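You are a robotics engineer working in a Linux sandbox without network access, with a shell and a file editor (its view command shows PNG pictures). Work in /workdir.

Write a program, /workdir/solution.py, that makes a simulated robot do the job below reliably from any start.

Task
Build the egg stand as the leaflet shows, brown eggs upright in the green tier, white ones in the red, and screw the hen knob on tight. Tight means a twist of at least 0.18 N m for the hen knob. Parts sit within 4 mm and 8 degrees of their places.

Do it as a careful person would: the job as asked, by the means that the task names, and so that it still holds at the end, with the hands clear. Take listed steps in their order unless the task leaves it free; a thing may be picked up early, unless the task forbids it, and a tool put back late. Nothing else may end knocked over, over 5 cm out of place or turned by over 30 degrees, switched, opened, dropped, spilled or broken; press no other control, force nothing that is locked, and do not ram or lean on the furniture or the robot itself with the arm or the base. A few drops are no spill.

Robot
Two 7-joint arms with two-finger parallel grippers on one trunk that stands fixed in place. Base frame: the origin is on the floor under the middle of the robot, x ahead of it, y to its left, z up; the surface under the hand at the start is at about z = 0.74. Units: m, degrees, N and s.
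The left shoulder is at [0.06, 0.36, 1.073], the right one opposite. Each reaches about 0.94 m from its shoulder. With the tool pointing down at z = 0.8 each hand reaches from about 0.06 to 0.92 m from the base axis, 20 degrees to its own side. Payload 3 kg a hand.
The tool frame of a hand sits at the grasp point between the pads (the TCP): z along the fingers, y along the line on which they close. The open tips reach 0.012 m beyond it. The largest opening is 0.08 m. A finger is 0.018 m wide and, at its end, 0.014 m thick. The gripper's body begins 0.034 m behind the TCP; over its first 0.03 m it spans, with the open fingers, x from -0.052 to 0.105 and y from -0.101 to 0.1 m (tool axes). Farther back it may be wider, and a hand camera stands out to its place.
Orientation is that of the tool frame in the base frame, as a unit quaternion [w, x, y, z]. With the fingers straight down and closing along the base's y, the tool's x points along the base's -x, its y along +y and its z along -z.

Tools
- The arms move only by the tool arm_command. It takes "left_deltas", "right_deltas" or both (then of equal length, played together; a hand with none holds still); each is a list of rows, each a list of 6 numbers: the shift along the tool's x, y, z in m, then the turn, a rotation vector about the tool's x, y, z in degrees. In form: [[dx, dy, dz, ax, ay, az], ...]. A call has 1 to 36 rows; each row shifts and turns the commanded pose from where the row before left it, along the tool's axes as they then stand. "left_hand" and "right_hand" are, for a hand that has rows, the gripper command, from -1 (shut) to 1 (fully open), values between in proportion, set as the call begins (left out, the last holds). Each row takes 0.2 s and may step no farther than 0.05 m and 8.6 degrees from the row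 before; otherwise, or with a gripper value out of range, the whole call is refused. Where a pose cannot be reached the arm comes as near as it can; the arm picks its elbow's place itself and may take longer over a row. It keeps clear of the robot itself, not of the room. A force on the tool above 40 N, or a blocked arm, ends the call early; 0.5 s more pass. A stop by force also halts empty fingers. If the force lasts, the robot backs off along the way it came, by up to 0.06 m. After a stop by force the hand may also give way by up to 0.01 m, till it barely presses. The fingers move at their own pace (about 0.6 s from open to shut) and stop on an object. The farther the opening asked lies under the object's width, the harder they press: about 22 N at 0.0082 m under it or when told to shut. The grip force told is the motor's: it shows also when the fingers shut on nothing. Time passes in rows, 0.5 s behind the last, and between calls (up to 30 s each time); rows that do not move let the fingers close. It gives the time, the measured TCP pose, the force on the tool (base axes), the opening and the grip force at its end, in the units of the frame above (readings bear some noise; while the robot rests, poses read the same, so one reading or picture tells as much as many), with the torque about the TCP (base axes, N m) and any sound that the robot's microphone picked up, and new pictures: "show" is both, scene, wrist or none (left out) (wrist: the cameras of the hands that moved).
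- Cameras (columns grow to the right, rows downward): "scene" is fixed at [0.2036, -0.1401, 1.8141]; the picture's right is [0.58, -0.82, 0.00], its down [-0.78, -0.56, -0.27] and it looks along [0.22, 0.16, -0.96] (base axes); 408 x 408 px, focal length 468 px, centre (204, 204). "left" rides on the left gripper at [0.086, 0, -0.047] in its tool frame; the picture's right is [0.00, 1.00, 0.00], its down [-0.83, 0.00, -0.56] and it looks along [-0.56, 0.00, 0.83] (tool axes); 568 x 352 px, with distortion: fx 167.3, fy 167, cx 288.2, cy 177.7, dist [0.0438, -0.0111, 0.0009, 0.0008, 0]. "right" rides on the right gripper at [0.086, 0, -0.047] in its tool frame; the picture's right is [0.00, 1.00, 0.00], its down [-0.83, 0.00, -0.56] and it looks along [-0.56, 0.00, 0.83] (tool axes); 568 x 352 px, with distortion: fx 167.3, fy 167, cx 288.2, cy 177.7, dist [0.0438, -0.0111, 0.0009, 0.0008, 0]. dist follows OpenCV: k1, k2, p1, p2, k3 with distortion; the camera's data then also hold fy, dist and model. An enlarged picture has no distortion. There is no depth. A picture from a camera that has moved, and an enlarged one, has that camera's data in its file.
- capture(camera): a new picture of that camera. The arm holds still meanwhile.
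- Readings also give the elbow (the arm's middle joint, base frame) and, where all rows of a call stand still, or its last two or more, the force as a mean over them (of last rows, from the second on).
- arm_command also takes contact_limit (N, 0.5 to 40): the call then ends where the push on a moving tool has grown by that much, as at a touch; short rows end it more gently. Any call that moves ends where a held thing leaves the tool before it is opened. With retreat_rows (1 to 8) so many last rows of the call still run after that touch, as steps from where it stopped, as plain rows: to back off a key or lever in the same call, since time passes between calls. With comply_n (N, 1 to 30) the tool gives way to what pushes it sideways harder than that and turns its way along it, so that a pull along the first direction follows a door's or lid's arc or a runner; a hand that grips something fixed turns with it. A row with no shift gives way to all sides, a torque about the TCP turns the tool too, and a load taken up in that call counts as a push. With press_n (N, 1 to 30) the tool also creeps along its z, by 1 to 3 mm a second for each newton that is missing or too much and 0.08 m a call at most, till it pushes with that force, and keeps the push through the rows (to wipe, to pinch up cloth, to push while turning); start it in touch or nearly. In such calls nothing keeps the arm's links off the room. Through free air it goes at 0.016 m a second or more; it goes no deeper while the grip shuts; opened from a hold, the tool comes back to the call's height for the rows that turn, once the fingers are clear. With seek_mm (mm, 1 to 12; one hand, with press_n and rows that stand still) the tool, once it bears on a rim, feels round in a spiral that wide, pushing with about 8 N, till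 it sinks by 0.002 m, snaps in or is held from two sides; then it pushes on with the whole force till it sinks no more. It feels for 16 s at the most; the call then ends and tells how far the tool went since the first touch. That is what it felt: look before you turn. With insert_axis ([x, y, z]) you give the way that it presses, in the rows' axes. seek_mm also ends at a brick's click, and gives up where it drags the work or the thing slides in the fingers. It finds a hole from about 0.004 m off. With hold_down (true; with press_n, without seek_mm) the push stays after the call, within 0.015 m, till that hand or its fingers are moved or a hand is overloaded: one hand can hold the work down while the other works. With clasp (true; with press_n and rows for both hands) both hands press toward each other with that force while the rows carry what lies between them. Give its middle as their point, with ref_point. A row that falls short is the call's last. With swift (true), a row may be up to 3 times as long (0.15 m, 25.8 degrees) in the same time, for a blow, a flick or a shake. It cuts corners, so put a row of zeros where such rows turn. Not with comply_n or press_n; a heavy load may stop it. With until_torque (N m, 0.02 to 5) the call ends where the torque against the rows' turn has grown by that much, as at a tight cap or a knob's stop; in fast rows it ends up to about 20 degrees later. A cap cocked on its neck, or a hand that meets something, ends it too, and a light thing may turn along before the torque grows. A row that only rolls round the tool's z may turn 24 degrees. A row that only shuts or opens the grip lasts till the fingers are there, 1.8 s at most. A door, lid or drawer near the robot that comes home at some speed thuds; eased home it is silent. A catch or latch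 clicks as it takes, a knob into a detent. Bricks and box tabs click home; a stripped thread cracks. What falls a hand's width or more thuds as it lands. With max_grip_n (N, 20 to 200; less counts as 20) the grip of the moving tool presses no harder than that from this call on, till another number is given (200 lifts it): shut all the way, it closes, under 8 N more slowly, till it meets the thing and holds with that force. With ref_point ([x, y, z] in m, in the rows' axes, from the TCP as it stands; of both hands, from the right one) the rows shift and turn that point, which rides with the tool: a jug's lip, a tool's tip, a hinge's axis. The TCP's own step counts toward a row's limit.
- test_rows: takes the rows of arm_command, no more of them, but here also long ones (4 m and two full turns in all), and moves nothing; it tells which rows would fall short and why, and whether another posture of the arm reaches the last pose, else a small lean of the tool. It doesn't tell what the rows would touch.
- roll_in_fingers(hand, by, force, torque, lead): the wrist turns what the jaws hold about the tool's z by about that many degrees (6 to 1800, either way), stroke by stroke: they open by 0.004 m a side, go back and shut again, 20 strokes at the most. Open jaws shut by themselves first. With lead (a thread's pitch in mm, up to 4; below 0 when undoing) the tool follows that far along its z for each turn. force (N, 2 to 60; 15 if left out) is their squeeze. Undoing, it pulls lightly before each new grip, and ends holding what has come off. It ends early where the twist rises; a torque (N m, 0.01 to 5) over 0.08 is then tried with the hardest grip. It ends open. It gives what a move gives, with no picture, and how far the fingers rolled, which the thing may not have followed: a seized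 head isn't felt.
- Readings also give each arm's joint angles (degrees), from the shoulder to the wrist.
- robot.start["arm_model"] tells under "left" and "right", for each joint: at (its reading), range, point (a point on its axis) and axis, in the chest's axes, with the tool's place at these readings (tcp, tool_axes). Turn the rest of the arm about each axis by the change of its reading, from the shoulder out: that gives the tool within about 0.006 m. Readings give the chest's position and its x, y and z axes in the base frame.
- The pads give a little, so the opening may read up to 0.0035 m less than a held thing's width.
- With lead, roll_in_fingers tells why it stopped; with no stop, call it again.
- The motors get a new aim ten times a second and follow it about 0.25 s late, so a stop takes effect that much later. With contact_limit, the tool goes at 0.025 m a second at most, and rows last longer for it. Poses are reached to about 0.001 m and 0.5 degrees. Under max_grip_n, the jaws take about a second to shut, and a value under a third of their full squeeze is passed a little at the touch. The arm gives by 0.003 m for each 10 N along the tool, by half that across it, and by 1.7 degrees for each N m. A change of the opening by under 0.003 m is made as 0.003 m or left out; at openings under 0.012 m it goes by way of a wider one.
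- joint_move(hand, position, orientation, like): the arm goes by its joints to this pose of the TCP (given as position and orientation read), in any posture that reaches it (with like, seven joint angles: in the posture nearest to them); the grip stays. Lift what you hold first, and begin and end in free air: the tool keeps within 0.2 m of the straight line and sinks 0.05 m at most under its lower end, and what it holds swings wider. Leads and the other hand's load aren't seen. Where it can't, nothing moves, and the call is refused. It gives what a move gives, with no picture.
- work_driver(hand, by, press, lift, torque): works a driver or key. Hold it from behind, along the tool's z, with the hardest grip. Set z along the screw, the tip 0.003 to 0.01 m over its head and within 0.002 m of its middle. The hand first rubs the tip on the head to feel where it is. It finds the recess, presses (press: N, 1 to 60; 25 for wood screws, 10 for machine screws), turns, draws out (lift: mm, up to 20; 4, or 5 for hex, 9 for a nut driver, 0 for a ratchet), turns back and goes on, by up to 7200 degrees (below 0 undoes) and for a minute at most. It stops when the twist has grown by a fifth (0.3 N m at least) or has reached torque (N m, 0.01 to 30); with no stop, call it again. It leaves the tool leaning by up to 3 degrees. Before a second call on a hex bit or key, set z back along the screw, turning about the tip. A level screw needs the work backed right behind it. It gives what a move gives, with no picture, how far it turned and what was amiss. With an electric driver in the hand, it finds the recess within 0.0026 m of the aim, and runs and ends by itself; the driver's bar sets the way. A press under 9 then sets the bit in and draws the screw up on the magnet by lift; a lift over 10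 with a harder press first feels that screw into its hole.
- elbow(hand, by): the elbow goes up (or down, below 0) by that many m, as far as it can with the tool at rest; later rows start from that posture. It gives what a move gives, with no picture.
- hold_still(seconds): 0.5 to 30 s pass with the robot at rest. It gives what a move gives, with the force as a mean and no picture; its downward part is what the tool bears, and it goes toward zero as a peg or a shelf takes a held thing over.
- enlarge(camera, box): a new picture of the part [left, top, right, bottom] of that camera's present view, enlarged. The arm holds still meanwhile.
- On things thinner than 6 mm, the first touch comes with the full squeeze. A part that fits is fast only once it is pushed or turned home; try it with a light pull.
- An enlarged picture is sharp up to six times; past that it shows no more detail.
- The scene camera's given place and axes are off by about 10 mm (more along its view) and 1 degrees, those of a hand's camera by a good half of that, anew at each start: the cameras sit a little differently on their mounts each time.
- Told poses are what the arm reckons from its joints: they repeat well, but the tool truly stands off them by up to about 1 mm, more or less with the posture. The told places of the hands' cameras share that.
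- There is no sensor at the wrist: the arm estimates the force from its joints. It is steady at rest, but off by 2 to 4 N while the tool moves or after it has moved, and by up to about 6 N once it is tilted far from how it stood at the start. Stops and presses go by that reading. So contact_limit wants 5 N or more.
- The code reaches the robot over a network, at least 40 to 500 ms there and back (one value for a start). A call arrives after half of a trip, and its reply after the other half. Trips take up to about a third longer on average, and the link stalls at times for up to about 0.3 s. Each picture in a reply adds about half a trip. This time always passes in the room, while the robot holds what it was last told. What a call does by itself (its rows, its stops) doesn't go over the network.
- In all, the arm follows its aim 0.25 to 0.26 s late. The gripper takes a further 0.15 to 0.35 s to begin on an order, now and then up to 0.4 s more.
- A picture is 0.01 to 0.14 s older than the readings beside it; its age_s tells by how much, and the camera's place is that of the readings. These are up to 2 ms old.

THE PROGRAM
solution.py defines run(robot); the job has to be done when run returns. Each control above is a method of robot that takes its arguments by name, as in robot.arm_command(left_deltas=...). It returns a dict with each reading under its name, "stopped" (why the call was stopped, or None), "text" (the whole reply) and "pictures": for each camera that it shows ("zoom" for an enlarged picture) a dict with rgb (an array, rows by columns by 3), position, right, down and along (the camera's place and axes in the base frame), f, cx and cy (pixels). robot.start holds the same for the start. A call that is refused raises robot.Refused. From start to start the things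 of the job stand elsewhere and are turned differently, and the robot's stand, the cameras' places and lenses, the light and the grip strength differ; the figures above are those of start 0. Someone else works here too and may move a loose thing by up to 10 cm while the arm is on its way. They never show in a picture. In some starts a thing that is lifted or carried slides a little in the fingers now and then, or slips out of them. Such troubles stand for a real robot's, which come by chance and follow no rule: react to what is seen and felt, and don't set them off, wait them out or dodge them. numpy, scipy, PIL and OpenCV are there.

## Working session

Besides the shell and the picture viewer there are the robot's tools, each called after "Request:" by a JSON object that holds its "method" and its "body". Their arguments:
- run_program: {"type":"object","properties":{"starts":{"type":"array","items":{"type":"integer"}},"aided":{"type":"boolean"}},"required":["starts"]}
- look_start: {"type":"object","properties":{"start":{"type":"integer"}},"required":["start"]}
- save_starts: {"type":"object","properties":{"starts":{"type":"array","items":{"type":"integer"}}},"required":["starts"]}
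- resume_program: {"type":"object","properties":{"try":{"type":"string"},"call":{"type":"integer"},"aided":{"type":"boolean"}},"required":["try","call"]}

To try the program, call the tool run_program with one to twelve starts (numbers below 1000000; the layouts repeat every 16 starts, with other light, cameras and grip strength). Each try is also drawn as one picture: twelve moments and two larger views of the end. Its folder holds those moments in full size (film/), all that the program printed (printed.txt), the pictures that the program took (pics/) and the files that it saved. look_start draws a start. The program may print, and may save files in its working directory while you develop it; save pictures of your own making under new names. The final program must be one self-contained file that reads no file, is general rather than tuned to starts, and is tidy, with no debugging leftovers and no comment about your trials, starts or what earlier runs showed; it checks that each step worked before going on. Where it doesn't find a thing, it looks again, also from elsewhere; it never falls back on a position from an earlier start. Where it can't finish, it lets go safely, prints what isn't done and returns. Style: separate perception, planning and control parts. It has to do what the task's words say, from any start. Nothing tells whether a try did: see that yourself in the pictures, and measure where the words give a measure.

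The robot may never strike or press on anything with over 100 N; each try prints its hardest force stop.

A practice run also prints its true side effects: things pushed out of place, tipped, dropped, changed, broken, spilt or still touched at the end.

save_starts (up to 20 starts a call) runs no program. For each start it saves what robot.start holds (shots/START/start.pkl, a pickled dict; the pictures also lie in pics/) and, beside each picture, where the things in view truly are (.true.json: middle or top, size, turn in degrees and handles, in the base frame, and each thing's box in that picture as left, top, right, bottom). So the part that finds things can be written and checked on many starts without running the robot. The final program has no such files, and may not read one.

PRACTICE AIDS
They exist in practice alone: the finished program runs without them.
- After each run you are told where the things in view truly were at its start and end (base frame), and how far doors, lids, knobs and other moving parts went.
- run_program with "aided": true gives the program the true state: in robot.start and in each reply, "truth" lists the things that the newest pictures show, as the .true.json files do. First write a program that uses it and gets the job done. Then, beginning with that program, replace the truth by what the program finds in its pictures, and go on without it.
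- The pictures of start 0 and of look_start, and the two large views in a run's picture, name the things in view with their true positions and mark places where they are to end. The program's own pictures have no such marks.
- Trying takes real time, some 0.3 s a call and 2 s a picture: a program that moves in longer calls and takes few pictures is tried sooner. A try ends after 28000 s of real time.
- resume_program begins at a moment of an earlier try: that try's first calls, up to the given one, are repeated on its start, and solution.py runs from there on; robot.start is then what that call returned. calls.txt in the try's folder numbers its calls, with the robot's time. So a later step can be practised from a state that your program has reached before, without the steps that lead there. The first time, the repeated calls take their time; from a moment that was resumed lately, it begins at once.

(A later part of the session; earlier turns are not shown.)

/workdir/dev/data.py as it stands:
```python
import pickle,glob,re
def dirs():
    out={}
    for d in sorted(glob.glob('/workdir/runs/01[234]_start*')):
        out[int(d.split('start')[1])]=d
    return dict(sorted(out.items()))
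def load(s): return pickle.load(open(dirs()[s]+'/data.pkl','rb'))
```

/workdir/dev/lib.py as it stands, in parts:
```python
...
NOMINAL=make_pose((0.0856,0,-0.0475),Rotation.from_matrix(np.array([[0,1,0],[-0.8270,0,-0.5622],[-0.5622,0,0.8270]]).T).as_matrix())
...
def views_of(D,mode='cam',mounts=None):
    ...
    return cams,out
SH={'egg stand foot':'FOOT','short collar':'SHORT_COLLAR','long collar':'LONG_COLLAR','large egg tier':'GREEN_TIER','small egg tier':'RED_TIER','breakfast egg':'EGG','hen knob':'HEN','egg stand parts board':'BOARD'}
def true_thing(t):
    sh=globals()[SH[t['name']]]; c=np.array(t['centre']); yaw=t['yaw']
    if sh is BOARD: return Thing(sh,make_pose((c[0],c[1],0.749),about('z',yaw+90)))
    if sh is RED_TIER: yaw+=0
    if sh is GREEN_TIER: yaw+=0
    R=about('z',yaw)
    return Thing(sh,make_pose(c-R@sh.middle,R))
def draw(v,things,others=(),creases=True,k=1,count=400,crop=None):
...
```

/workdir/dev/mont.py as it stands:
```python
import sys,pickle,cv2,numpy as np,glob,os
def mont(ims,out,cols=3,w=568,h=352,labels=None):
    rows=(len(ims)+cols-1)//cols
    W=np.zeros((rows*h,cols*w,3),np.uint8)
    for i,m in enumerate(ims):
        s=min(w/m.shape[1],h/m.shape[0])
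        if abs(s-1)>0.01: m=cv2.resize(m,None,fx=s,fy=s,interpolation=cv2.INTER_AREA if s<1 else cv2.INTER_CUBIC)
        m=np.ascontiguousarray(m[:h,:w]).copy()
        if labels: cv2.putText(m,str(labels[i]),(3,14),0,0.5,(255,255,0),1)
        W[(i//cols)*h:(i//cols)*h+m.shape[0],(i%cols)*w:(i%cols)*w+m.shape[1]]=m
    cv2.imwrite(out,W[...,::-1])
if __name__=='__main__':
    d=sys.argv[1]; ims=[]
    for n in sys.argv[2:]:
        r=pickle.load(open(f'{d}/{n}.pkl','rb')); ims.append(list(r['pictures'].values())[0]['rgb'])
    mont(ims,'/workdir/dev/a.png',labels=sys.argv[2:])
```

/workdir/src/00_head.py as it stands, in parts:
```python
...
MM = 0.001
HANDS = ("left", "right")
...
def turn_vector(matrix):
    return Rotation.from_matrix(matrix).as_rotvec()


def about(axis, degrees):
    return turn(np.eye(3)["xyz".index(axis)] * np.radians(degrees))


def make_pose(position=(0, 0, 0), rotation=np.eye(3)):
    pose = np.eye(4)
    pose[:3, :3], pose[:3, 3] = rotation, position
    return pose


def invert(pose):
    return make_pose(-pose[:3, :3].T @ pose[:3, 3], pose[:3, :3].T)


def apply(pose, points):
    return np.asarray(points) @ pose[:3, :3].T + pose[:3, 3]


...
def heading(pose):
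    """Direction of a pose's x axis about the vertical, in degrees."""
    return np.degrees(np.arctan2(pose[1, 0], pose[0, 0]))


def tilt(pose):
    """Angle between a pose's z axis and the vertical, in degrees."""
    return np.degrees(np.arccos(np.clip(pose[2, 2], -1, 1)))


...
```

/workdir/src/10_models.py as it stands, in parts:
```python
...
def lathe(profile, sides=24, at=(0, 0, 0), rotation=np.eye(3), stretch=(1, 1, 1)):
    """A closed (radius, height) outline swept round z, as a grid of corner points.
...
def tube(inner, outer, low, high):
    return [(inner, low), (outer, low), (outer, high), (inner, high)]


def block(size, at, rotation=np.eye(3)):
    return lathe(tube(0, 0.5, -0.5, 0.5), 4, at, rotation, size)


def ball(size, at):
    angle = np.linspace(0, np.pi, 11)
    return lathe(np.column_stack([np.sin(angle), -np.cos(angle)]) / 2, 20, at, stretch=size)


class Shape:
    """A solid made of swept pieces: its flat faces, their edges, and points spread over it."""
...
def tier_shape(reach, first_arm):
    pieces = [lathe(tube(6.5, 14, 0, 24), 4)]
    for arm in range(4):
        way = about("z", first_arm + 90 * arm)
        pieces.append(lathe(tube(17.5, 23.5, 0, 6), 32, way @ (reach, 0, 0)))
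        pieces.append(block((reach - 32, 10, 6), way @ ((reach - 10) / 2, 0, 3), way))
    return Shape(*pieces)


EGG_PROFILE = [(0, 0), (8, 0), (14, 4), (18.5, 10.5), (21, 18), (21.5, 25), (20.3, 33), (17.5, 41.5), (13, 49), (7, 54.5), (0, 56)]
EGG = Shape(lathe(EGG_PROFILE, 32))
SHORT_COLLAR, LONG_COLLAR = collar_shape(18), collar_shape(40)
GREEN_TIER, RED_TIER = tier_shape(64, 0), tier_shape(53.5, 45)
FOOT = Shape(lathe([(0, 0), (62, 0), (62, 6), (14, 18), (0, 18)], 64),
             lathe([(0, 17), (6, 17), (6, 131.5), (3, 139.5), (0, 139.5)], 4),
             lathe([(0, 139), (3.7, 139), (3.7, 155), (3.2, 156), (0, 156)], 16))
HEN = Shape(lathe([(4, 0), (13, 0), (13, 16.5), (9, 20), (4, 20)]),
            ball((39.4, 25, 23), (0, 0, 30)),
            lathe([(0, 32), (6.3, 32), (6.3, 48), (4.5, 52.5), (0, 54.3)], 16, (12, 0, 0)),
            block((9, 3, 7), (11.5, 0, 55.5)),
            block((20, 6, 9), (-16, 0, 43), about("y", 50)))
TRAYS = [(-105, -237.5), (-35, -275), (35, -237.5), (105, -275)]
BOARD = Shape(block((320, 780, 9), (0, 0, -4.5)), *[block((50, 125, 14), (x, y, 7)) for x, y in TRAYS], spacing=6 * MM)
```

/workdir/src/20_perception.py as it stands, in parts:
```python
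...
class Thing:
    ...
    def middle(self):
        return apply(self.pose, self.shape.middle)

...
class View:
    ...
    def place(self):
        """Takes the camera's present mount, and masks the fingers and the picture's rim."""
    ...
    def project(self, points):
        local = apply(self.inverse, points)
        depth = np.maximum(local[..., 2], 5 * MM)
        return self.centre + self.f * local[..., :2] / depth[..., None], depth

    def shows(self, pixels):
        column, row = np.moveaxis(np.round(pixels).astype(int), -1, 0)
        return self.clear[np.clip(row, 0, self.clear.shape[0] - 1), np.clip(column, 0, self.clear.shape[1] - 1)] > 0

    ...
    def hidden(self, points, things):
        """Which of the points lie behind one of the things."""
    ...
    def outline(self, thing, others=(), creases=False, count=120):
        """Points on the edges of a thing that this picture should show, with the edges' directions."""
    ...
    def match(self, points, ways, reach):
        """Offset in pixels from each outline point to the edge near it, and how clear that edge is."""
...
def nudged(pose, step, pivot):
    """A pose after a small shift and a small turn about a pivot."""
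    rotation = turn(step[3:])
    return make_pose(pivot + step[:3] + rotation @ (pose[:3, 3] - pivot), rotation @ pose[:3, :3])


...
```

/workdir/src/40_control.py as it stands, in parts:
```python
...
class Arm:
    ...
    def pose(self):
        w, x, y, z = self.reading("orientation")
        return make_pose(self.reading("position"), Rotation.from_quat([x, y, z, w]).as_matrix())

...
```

View /workdir/dev/a.png

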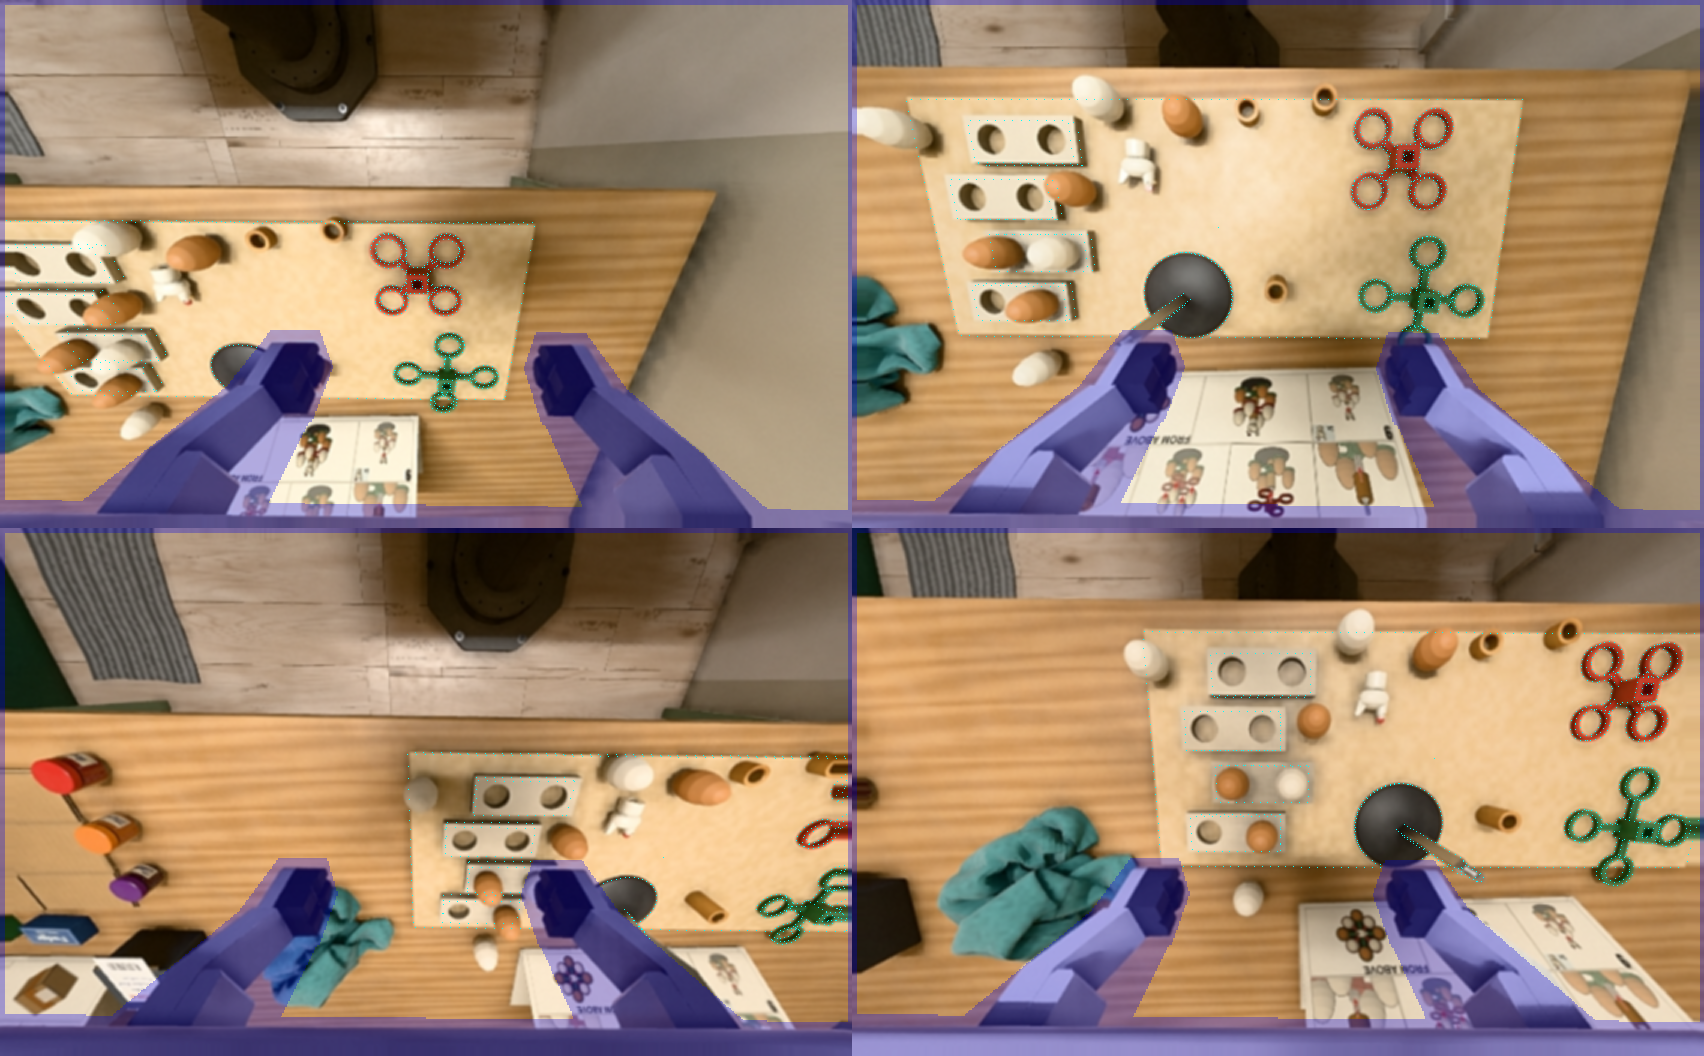

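```bash
cd /workdir/dev; cat > t2.py <<'E'
from lib import *
import pickle
names=('egg stand foot','large egg tier','small egg tier','egg stand parts board')
for mode in ('cam','tool'):
    E=[];out={};res=[]
    for s in dirs():
        D=load(s); cams,V=views_of(D,mode)
        tt=[[t for t in D['truth'] if t['name']==n][0] for n in names]
        T=[true_thing(t) for t in tt]
        W=[v for v in V if v.tag=='survey']
        fit(T,W,reaches=(25,18,12,8),freedom=[LEVEL]*4,cameras=list(cams.values()),count=200)
        for c in cams.values(): c.doubt=1.5*MM
        for v in V: v.place()
        fit(T,W,reaches=(5,3,2),freedom=[LEVEL]*4,cameras=list(cams.values()),count=200)
        m0={h:cams[h].mount.copy() for h in HANDS}
        fit(T,V,reaches=(3,2,1.5,1),freedom=[LEVEL]*4,cameras=list(cams.values()),count=200)
        e=np.concatenate([(t.middle-true_thing(x).middle)*1000 for t,x in zip(T,tt)]); E.append(e)
        r=[]
        for v in V:
            if v.tag in names[:3]:
                t=T[names.index(v.tag)]; p,w=v.outline(t,(),False,200); o,c,sl=v.match(apply(t.pose,p),w@t.pose[:3,:3].T,3); r.append(np.median(abs(o)))
        res.append(np.mean(r))
        if mode=='cam': print(s,*[(cams[h].mount[:3,3]-NOMINAL[:3,3])*1000 for h in HANDS],*[(cams[h].mount[:3,3]-m0[h][:3,3])*1000 for h in HANDS],e[:3])
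        out[s]=dict(mounts={h:cams[h].mount for h in HANDS},poses={n:t.pose for n,t in zip(names,T)})
    E=np.array(E); print(mode,'mean',E.mean(0),'\n sd',E.std(0),'res',np.mean(res))
    pickle.dump(out,open(f'cal_{mode}.pkl','wb'))
E
time python3 t2.py
```

```text
0 [5.62 1.42 8.68] [-0.28 -1.4   4.07] [-0.61 -0.15  0.21] [0.39 0.56 0.53] [ 0.92  0.47 -1.15]
17 [-5.82  1.53  1.23] [-3.69  0.52 -1.96] [-0.21  0.12  0.57] [-1.03 -0.02  0.23] [-0.54  0.28 -1.18]
18 [ 2.7  -4.22  2.86] [ 0.12 -6.27 -4.38] [-1.12  0.04  0.88] [0.29 0.67 0.87] [ 1.25  0.5  -0.43]
19 [ 6.26  0.64 -4.21] [-10.23   2.04   7.45] [-1.23 -0.79 -0.43] [-0.19 -2.36 -0.16] [-0.53 -0.63 -0.94]
20 [-0.88  2.48 10.58] [-2.    0.17 -6.3 ] [-0.37  0.11  0.47] [-0.37  0.92  0.24] [-0.69 -0.91 -2.78]
21 [ 5.35  2.64 -4.48] [ 5.63 -1.97 -0.84] [-1.1  -0.07  0.54] [-0.55  0.    0.69] [-0.3   0.87 -2.07]
22 [ 0.84 -0.72 -3.49] [-0.04  5.62 -8.18] [-3.99 -0.56  2.52] [ 1.06 -3.13  2.12] [-0.82 -0.02 -0.99]
23 [-1.42 -6.55  1.31] [-3.82  6.68 -3.81] [-0.83 -0.05  0.71] [0.17 0.53 0.68] [ 1.81 -1.08 -0.74]
24 [-4.42  3.7  -0.38] [  8.99   4.73 -11.89] [-1.67  0.77  0.69] [-1.8   1.19 -0.95] [-0.57 -0.73 -2.84]
25 [-3.53 -1.13  6.01] [5.18 6.11 2.06] [-0.3  -0.46  0.39] [-0.14  0.28  1.03] [-0.2  -0.78 -1.12]
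26 [ 0.23 -4.3  -1.33] [0.3  0.1  4.77] [-0.36  0.04 -0.03] [0.19 0.39 1.14] [ 0.8  -0.93 -1.26]
27 [10.2   4.51 -3.33] [10.92 -3.45 -5.17] [-0.17  0.34 -0.7 ] [ 0.96  1.67 -1.4 ] [-0.69 -1.46 -2.02]
28 [ 4.01 -2.01 -9.97] [ 8.92 -1.55 -0.95] [-1.11 -0.01  0.27] [-0.64 -0.54  0.19] [ 0.58 -0.39 -1.81]
29 [-3.11 -1.67  7.87] [0.2  2.32 6.34] [-1.82 -0.23 -0.09] [-1.87 -1.9   0.6 ] [-0.78  0.34 -2.28]
30 [-2.46 -0.14  3.05] [-3.42  4.61  1.45] [-0.83 -0.48  0.8 ] [-0.37 -0.49  1.46] [ 0.42  0.72 -0.92]
31 [ 6.25 -2.77  1.82] [ 2.66  2.41 -3.71] [-0.7   0.06  0.66] [-0.55  0.27  1.02] [-0.97 -0.49 -0.8 ]
cam mean [-0.02 -0.26 -1.46 -0.01 -0.34  0.44  0.05 -0.4  -0.02  0.85  0.37 -0.04] 
 sd [0.83 0.7  0.72 0.96 0.85 2.26 0.89 0.82 0.54 1.13 1.88 1.96] res 0.41835915597239365
tool mean [-0.12 -0.07 -1.04 -0.28 -0.1   0.94 -0.14 -0.23  0.54  0.74  0.8   0.21] 
 sd [0.55 0.29 0.67 0.82 0.52 2.5  0.5  0.38 0.81 0.93 2.29 1.54] res 0.44662334104650653
real	0m48.315s
user	1m24.967s
sys	0m0.405s
```

```bash
cd /workdir/dev; cat >> lib.py <<'E'
import pickle
def setup(s,mode='tool'):
    D=load(s); cal=pickle.load(open(f'/workdir/dev/cal_{mode}.pkl','rb'))[s]
    cams,V=views_of(D,mode,cal['mounts'])
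    return D,cams,V,{n:Thing(globals()[SH[n]],p.copy()) for n,p in cal['poses'].items()}
E
cat > t3.py <<'E'
from lib import *
ims=[]
for s in (17,26):
    D,cams,V,T=setup(s)
    F=[v for v in V if v.tag=='egg stand foot']
    ims+= [draw(F[0],[T['egg stand foot']],k=2,crop=10,count=300),draw(F[2],[T['egg stand foot']],k=2,crop=10,count=300)]
    for n in ('large egg tier','small egg tier'):
        v=[v for v in V if v.tag==n][0]; ims.append(draw(v,[T[n]],k=2,crop=10,count=500))
mont(ims,'a.png',cols=4,w=480,h=600)
E
python3 t3.py
```

```text
(no output)
```

View /workdir/dev/a.png

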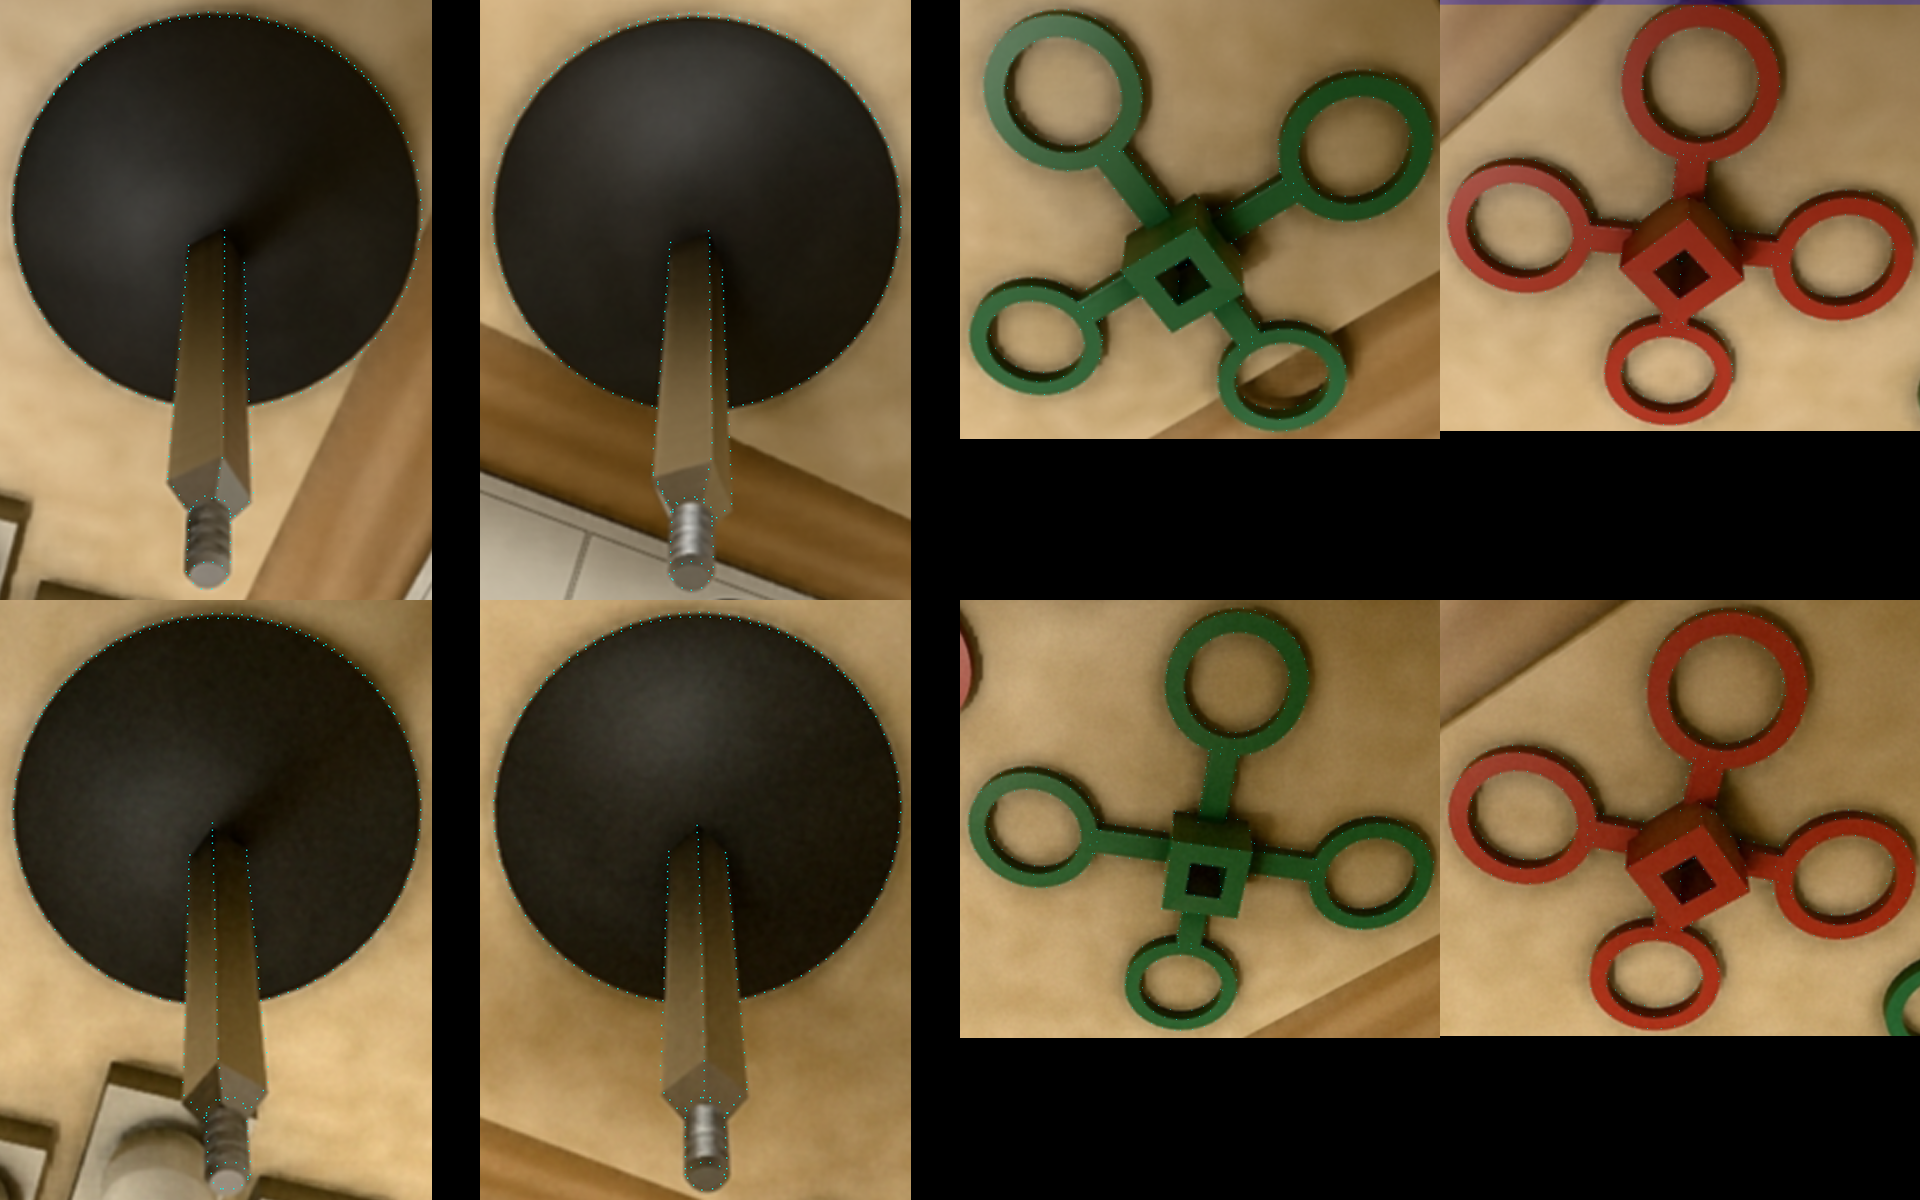

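```bash
cd /workdir/dev; cat > shapefit.py <<'E'
from lib import *
Shape.spread=lambda self,s:self.corners
def outline_idx(v,thing,others,creases,count):
    shape=thing.shape
    facing=((apply(invert(thing.pose),v.eye)-shape.faces[:,0])*shape.normals).sum(1)>0
    a,b=facing[shape.sides].T
    idx=np.flatnonzero((a!=b)|(creases&shape.sharp&a)); edges=shape.edges[idx]
    px,_=v.project(apply(thing.pose,edges)); L=np.linalg.norm(px[:,1]-px[:,0],axis=1); tot=np.cumsum(L)
    marks=np.arange(1,tot[-1],max(3,tot[-1]/count)); e=np.searchsorted(tot,marks); fr=((tot[e]-marks)/L[e])[:,None]
    ways=edges[e,1]-edges[e,0]; p=edges[e,1]-ways*fr
    seen=v.shows(v.project(apply(thing.pose,p))[0]); seen[seen]=~v.hidden(apply(thing.pose,p[seen]),[thing,*others])
    return idx[e][seen],fr[seen],p[seen],ways[seen]/np.linalg.norm(ways[seen],axis=1,keepdims=True)
def solve(P,builders,sets,rounds,sd=1.0):
    """sets: list of dict(cams,views,things=[(key,Thing,prior_pose,prior_sd)],others)"""
    keys=list(P)
    for reach in rounds:
        base={k:b(P) for k,b in builders.items()}; der={k:{} for k in builders}
        for j,n in enumerate(keys):
            Q=dict(P); Q[n]+=0.01
            for k,b in builders.items():
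                s=b(Q)
                if s.edges.shape!=base[k].edges.shape: print('topology',n,k); continue
                d=(s.edges-base[k].edges)/0.01
                if abs(d).max()>1e-9: der[k][j]=d
        H=np.eye(len(keys))/sd**2; g=np.zeros(len(keys)); back=[]; res=[]
        for S in sets:
            things=S['things']; n=6*len(things)+12; N=n+len(keys); A=np.zeros((N,N)); b=np.zeros(N)
            for k,t,_,_ in things: t.shape=base[k]
            for v in S['views']:
                for i,(k,t,_,_) in enumerate(things):
                    sc=v.f/np.linalg.norm(t.middle-v.eye)*MM
                    if k!='board' and not v.shows(v.project(t.middle[None])[0])[0]: continue
                    if sc<S.get('minscale',0): continue
                    e,fr,p,w=outline_idx(v,t,[x[1] for x in things if x[1] is not t]+S.get('others',[]),reach<=2 and sc>1.5,250)
                    if len(p)<6: continue
                    X=apply(t.pose,p); px=int(max(2,round(reach*sc)))
                    o,c,sl=v.match(X,w@t.pose[:3,:3].T,px)
                    r=np.zeros((len(p),N)); r[:,6*i:6*i+6]=np.hstack([sl,np.cross(X-t.middle,sl)])
                    f=n-12+6*HANDS.index(v.hand); ax=v.tool[:3,:3]; r[:,f:f+6]=-np.hstack([sl@ax,np.cross(X-v.eye,sl)@ax])
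                    for j,d in der[k].items(): r[:,n+j]=((d[e,1]*(1-fr)+d[e,0]*fr)@t.pose[:3,:3].T*sl).sum(1)
                    sp=0.3+0.3*px+0.2*sc; W=c/(1+(o/sp)**2)**2/sp**2/8
                    A+=(r.T*W)@r; b+=r.T@(W*o)
                    if sc>1.5: res.append(np.median(abs(o))/sc)
            for i,(k,t,pp,ps) in enumerate(things):
                err=np.r_[apply(pp,t.shape.middle)-t.middle,turn_vector(pp[:3,:3]@t.pose[:3,:3].T)]
                A[6*i:6*i+6,6*i:6*i+6]+=np.diag(ps**-2.); b[6*i:6*i+6]+=err/ps**2
            A[n-12:n,n-12:n]+=np.diag(np.tile(MOUNT_FREEDOM*S.get('mf',1),2)**-2.)
            K=np.linalg.solve(A[:n,:n],np.column_stack([A[:n,n:],b[:n]]))
            H+=A[n:,n:]-A[n:,:n]@K[:,:-1]; g+=b[n:]-A[n:,:n]@K[:,-1]; back.append(K)
        d=np.linalg.solve(H,g)
        for j,n in enumerate(keys): P[n]+=d[j]
        for S,K in zip(sets,back):
            st=(K[:,-1]-K[:,:-1]@d).reshape(-1,6)
            for (k,t,_,_),x in zip(S['things'],st): t.pose=nudged(t.pose,x,t.middle)
            for h,x in zip(HANDS,st[-2:]): c=S['cams'][h]; c.mount=nudged(c.mount,x,c.mount[:3,3])
            for v in S['views']: v.place()
        print('res mm %.3f step %.2f'%(np.mean(res),abs(d).max()),flush=True)
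    print({k:round(float(x),2) for k,x in P.items()})
E
cat > t4.py <<'E'
from shapefit import *
EZ=[4,10.5,18,25,33,41.5,49,54]
P=dict(fR=62,fh=6,fr=14,pw=6,ph=131.5,pt=3,pz=139.5,sr=3.7,sh=156,hole=6.5,hub=14,hh=24,ri=17.5,ro=23.5,rh=6,aw=10,ah=6,gR=64,rR=53.5,
  bx=320,by=780,tx=50,ty=125,th=14,cr=14.5,cb=10.5,ch=18,cl=40,e0=8,eh=56,**{f'e{z}':r for z,r in zip(EZ,[14,18.5,21,21.5,20.3,17.5,13,7.6])})
def tier(P,reach,first):
    pieces=[lathe(tube(P['hole'],P['hub'],0,P['hh']),4)]
    for arm in range(4):
        way=about('z',first+90*arm)
        pieces+= [lathe(tube(P['ri'],P['ro'],0,P['rh']),32,way@(reach,0,0)),block((reach-32,P['aw'],P['ah']),way@((reach-10)/2,0,P['ah']/2),way)]
    return Shape(*pieces)
def col(P,h): return Shape(lathe([(P['cb'],0),(P['cr'],0),(P['cr'],h),(P['cb'],h),(8.8,h-2),(8.8,2)],32))
B=dict(foot=lambda P:Shape(lathe([(0,0),(P['fR'],0),(P['fR'],P['fh']),(P['fr'],18),(0,18)],64),lathe([(0,17),(P['pw'],17),(P['pw'],P['ph']),(P['pt'],P['pz']),(0,P['pz'])],4),lathe([(0,138),(P['sr'],138),(P['sr'],P['sh']-1),(3.2,P['sh']),(0,P['sh'])],16)),
 green=lambda P:tier(P,P['gR'],0),red=lambda P:tier(P,P['rR'],45),
 board=lambda P:Shape(block((P['bx'],P['by'],9),(0,0,-4.5)),*[block((P['tx'],P['ty'],P['th']),(x,y,P['th']/2)) for x,y in TRAYS]),
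 short=lambda P:col(P,P['ch']),long=lambda P:col(P,P['cl']),
 egg=lambda P:Shape(lathe([(0,0),(P['e0'],0)]+[(P[f'e{z}'],z) for z in EZ]+[(0,P['eh'])],32)))
K={'egg stand foot':'foot','short collar':'short','long collar':'long','large egg tier':'green','small egg tier':'red','breakfast egg':'egg','egg stand parts board':'board'}
sets=[]
for s in (0,17,18,21,23,25,26,28,30,31):
    D,cams,V,T=setup(s); th=[]
    for t in D['truth']:
        if t['name'] in K and t.get('tilt',0)<2:
            x=true_thing(t); th.append((K[t['name']],x,x.pose.copy(),np.array([5e-4,5e-4,1.5e-4,1e-3,1e-3,0.008])))
    sets.append(dict(cams=cams,views=V,things=th,s=s))
solve(P,B,sets,(3,3,2,2,1.5,1.5,1,1,1))
for S in sets: print(S['s'],[ (S['cams'][h].mount[:3,3]-NOMINAL[:3,3])*1000 for h in HANDS])
E
OMP_NUM_THREADS=1 timeout 560 python3 t4.py
```

```text
res mm 0.526 step 1.19
res mm 0.368 step 1.33
res mm 0.322 step 0.71
res mm 0.318 step 0.46
res mm 0.305 step 0.37
res mm 0.304 step 0.34
res mm 0.295 step 0.29
res mm 0.295 step 0.29
res mm 0.288 step 0.28
{'fR': 62.01, 'fh': 3.96, 'fr': 14.0, 'pw': 5.88, 'ph': 132.95, 'pt': 3.07, 'pz': 139.79, 'sr': 3.88, 'sh': 155.58, 'hole': 6.39, 'hub': 13.99, 'hh': 23.75, 'ri': 17.38, 'ro': 23.48, 'rh': 5.6, 'aw': 9.71, 'ah': 5.37, 'gR': 63.96, 'rR': 53.96, 'bx': 318.0, 'by': 777.6, 'tx': 53.4, 'ty': 126.24, 'th': 17.22, 'cr': 14.49, 'cb': 10.24, 'ch': 17.87, 'cl': 40.0, 'e0': 7.8, 'eh': 56.0, 'e4': 13.07, 'e10.5': 18.29, 'e18': 20.53, 'e25': 21.33, 'e33': 20.26, 'e41.5': 17.35, 'e49': 13.25, 'e54': 8.11}
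0 [array([5.8 , 0.8 , 9.21]), array([ 0.36, -1.5 ,  4.38])]
17 [array([-6.11,  1.33,  1.38]), array([-3.61,  0.11, -1.75])]
18 [array([ 2.62, -4.71,  4.03]), array([ 0.27, -6.25, -3.27])]
21 [array([ 5.41,  2.56, -4.36]), array([ 5.49, -2.7 ,  0.05])]
23 [array([-1.37, -6.13,  2.18]), array([-3.25,  7.74, -2.49])]
25 [array([-3.45, -1.27,  6.02]), array([4.96, 5.76, 2.13])]
26 [array([-0.25, -4.02, -1.37]), array([0.37, 0.97, 4.  ])]
28 [array([ 3.71, -1.57, -9.69]), array([ 7.82, -1.46, -0.79])]
30 [array([-2.31,  0.07,  3.58]), array([-2.96,  4.62,  1.87])]
31 [array([ 6.31, -2.37,  2.37]), array([ 1.94,  1.68, -2.68])]
```

```bash
cd /workdir; python3 - <<'E'
import re
s=open('src/10_models.py').read()
s=s.replace("""EGG_PROFILE = [(0, 0), (8, 0), (14, 4), (18.5, 10.5), (21, 18), (21.5, 25), (20.3, 33), (17.5, 41.5), (13, 49), (7, 54.5), (0, 56)]""","""EGG_PROFILE = [(0, 0), (7.8, 0), (13.1, 4), (18.3, 10.5), (20.6, 18), (21.3, 25), (20.3, 33), (17.4, 41.5),
               (13.2, 49), (8.1, 54), (0, 56)]""")
s=s.replace("tier_shape(53.5, 45)","tier_shape(54, 45)").replace("tube(6.5, 14, 0, 24)","tube(6.4, 14, 0, 24)").replace("tube(17.5, 23.5, 0, 6)","tube(17.4, 23.5, 0, 5.7)").replace("(reach - 32, 10, 6), way @ ((reach - 10) / 2, 0, 3)","(reach - 32, 9.8, 5.4), way @ ((reach - 10) / 2, 0, 2.7)")
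s=s.replace("(62, 6), (14, 18)","(62, 4), (14, 18)").replace("(6, 17), (6, 131.5), (3, 139.5), (0, 139.5)","(5.9, 17), (5.9, 133), (3.1, 140), (0, 140)").replace("(3.7, 139), (3.7, 155), (3.2, 156), (0, 156)","(3.9, 139), (3.9, 154.7), (3.2, 155.7), (0, 155.7)")
open('src/10_models.py','w').write(s)
E
cd dev; cat > t5.py <<'E'
from lib import *
ims=[]
for s in (20,21,26):
    D,cams,V,T=setup(s)
    tt={t['name']:t for t in D['truth']}
    th=[true_thing(t) for t in D['truth'] if t['name'] in SH and t.get('tilt',0)<2 and t['name']!='hen knob']
    for v in [v for v in V if v.tag in('breakfast egg','hen knob')][:6:2]:
        ims.append(draw(v,th,k=1.1,count=3000))
mont(ims,'a.png',cols=3,w=625,h=386)
E
python3 t5.py
```

```text
(no output)
```

View /workdir/dev/a.png

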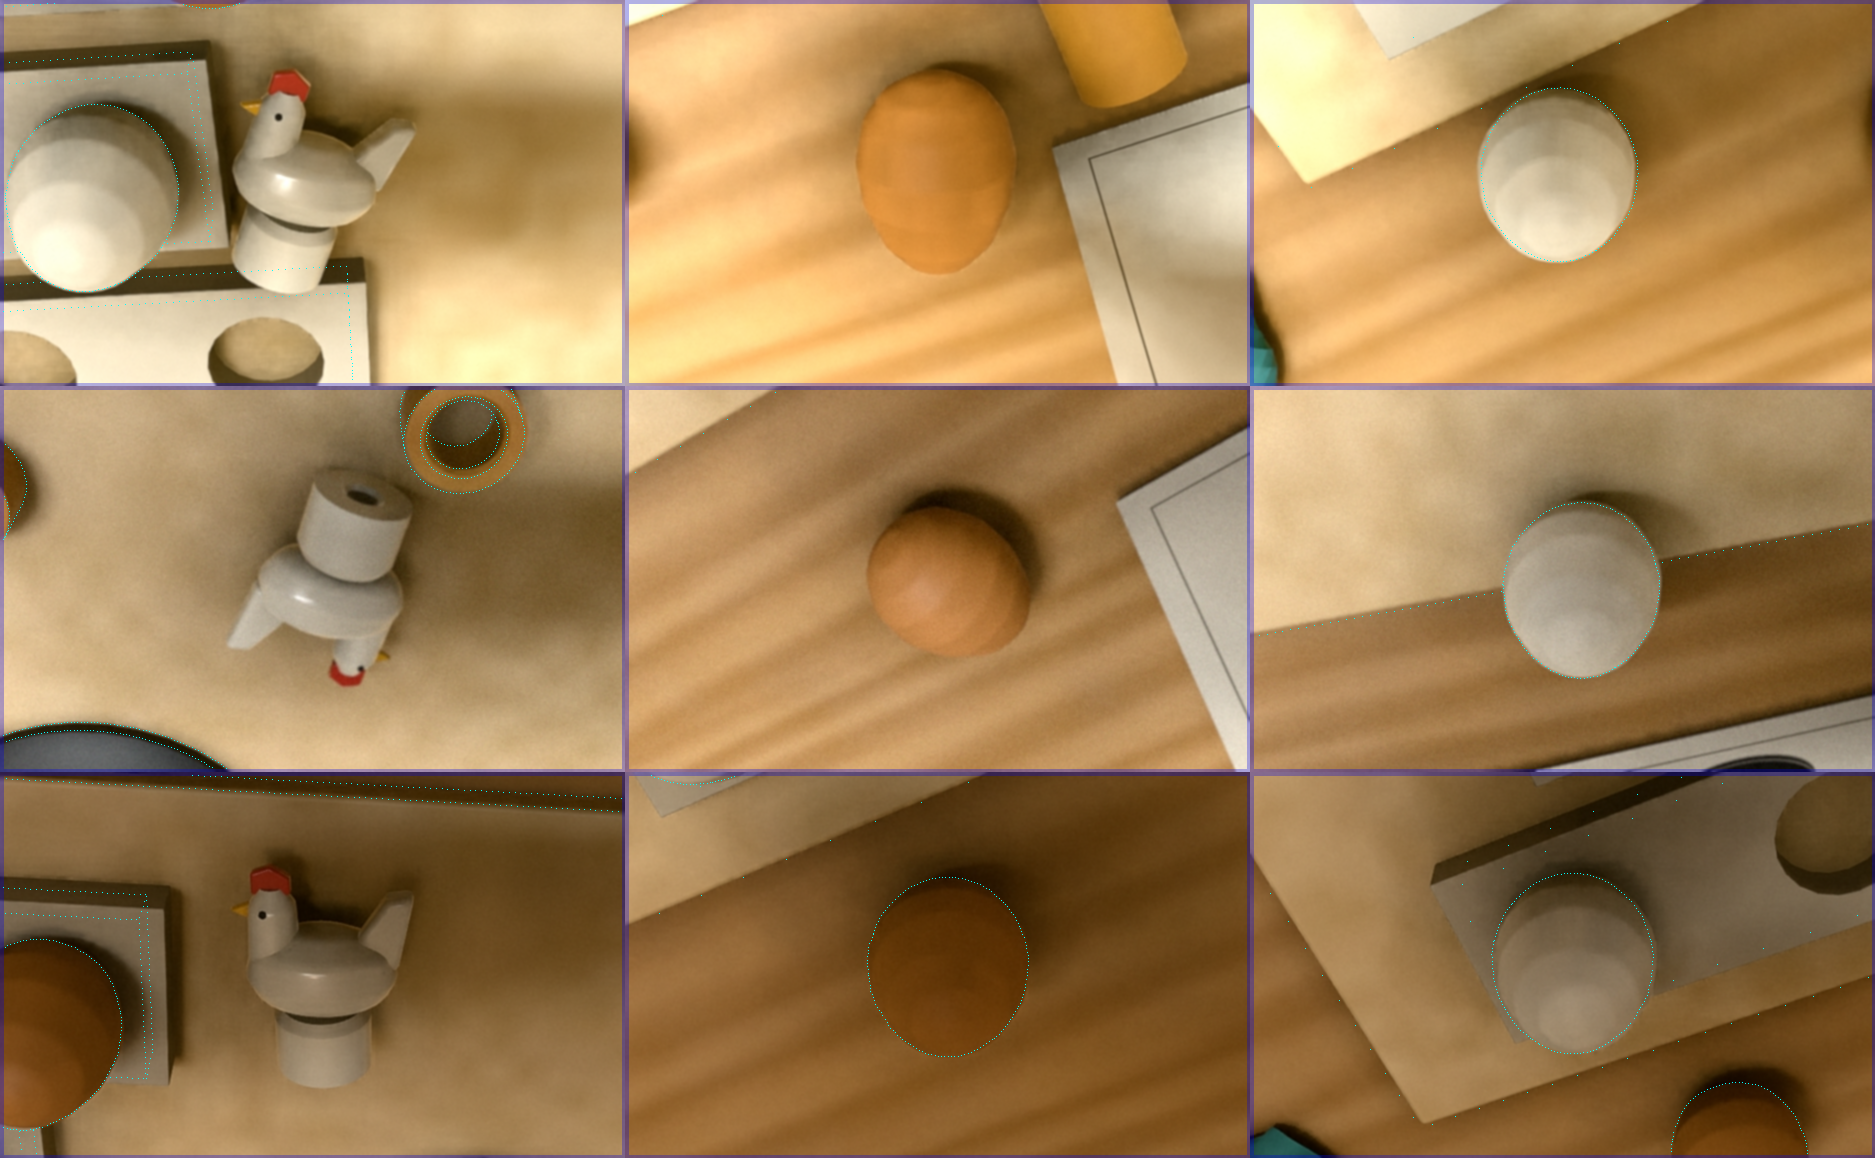

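```bash
cd /workdir; python3 - <<'E'
s=open('src/10_models.py').read()
s=s.replace('''def ball(size, at):''','''def plate(corners, thickness):
    """A convex plate in the x-z plane, its corners given clockwise."""
    x, z = np.array(corners, float).T
    rim, across = np.column_stack([x, 0 * x, z]), np.array([0, thickness / 2, 0])
    middle = rim.mean(0) + (rim - rim.mean(0)) * 1e-4
    return np.stack([middle - across, rim - across, rim + across, middle + across]) * MM


def ball(size, at):''')
s=s.replace("block((50, 125, 14)","block((58, 135, 14)")
a=s.index('HEN = Shape'); b=s.index('TRAYS =')
s=s[:a]+'''HEN = Shape(lathe([(4, 0), (13, 0), (13, 16.5), (10, 19.5), (4, 19.5)]),
            ball((39.4, 26, 23), (0, 0, 30)),
            lathe([(0, 32), (6.3, 32), (6.3, 48), (4, 53), (0, 53.5)], 16, (12.5, 0, 0)),
            plate([(7, 51), (7, 56.5), (12, 59), (17, 56.5), (17, 51)], 3),
            lathe([(0, 0), (2.2, 0), (0.4, 5), (0, 5)], 8, (17.5, 0, 47), about("y", 90)),
            plate([(-19, 33), (-24, 53), (-18, 53), (-9, 39)], 6))
'''+s[b:]
open('src/10_models.py','w').write(s)
E
cd dev; cat > t6.py <<'E'
from lib import *
def score(t,views,others=()):
    tot=[];
    for v in views:
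        p,w=v.outline(t,others,False,150)
        if len(p)<6: continue
        o,c,_=v.match(apply(t.pose,p),w@t.pose[:3,:3].T,3); sc=v.f/np.linalg.norm(t.middle-v.eye)*MM
        tot.append(c*np.exp(-(o/(0.6+0.4*sc))**2))
    return np.concatenate(tot).mean()
out={};ims=[]
for s in dirs():
    D,cams,V,T=setup(s)
    t=[t for t in D['truth'] if t['name']=='hen knob'][0]; Z=[v for v in V if v.tag=='hen knob']
    if not Z: continue
    best=None
    for R in ([about('z',t['yaw'])] if t['tilt']<10 else [about('z',t['yaw']+k)@about('x',q) for k in (0,90,180,270) for q in (90,-90)]):
        h=Thing(HEN,make_pose(np.array(t['centre'])-R@HEN.middle,R)); fit([h],Z,reaches=(5,3,2,1.5,1)); h.score=score(h,Z)
        if best is None or h.score>best.score: best=h
    print(s,round(best.score,2),(best.middle-t['centre'])*1000,round(tilt(best.pose)),t['tilt'],round(heading(best.pose)),t['yaw'])
    out[s]=best.pose
    if s in (0,17,18,20,26,29): ims+=[draw(v,[best],k=2,crop=20,count=500) for v in Z[:2]]
pickle.dump(out,open('hens.pkl','wb'))
mont(ims,'a.png',cols=4,w=470,h=470)
E
OMP_NUM_THREADS=1 python3 t6.py
```

```text
0 0.51 [0.94 0.1  1.3 ] 90 89 180 180.0
17 0.45 [-0.91 -0.4   1.62] 91 89 87 87.0
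18 0.41 [ 0.21  0.61 -1.07] 2 0 -124 -124.0
19 0.49 [ 0.2  -0.24 -0.01] 89 89 -166 -165.0
20 0.52 [ 0.1  -0.72  1.19] 87 89 -110 -110.0
21 0.43 [-0.82 -0.43  0.51] 92 89 78 78.0
22 0.5 [ 1.15 -0.68  2.99] 90 89 137 137.0
23 0.54 [ 0.92 -0.5   0.07] 90 89 26 26.0
24 0.48 [0.3  0.26 0.74] 88 89 -112 -112.0
25 0.49 [-0.49  0.58 -0.55] 87 89 -24 -23.0
26 0.5 [ 0.7   0.73 -0.52] 89 89 -85 -85.0
27 0.52 [-0.9  -0.55 -0.08] 90 89 56 56.0
28 0.53 [-0.51 -0.05  2.67] 88 89 -169 -169.0
29 0.23 [ 1.54  0.25 -0.64] 88 81 -13 -17.0
30 0.48 [-0.66  0.09 -0.17] 90 89 10 10.0
31 0.41 [ 0.15 -0.53  0.36] 89 89 172 171.0
```

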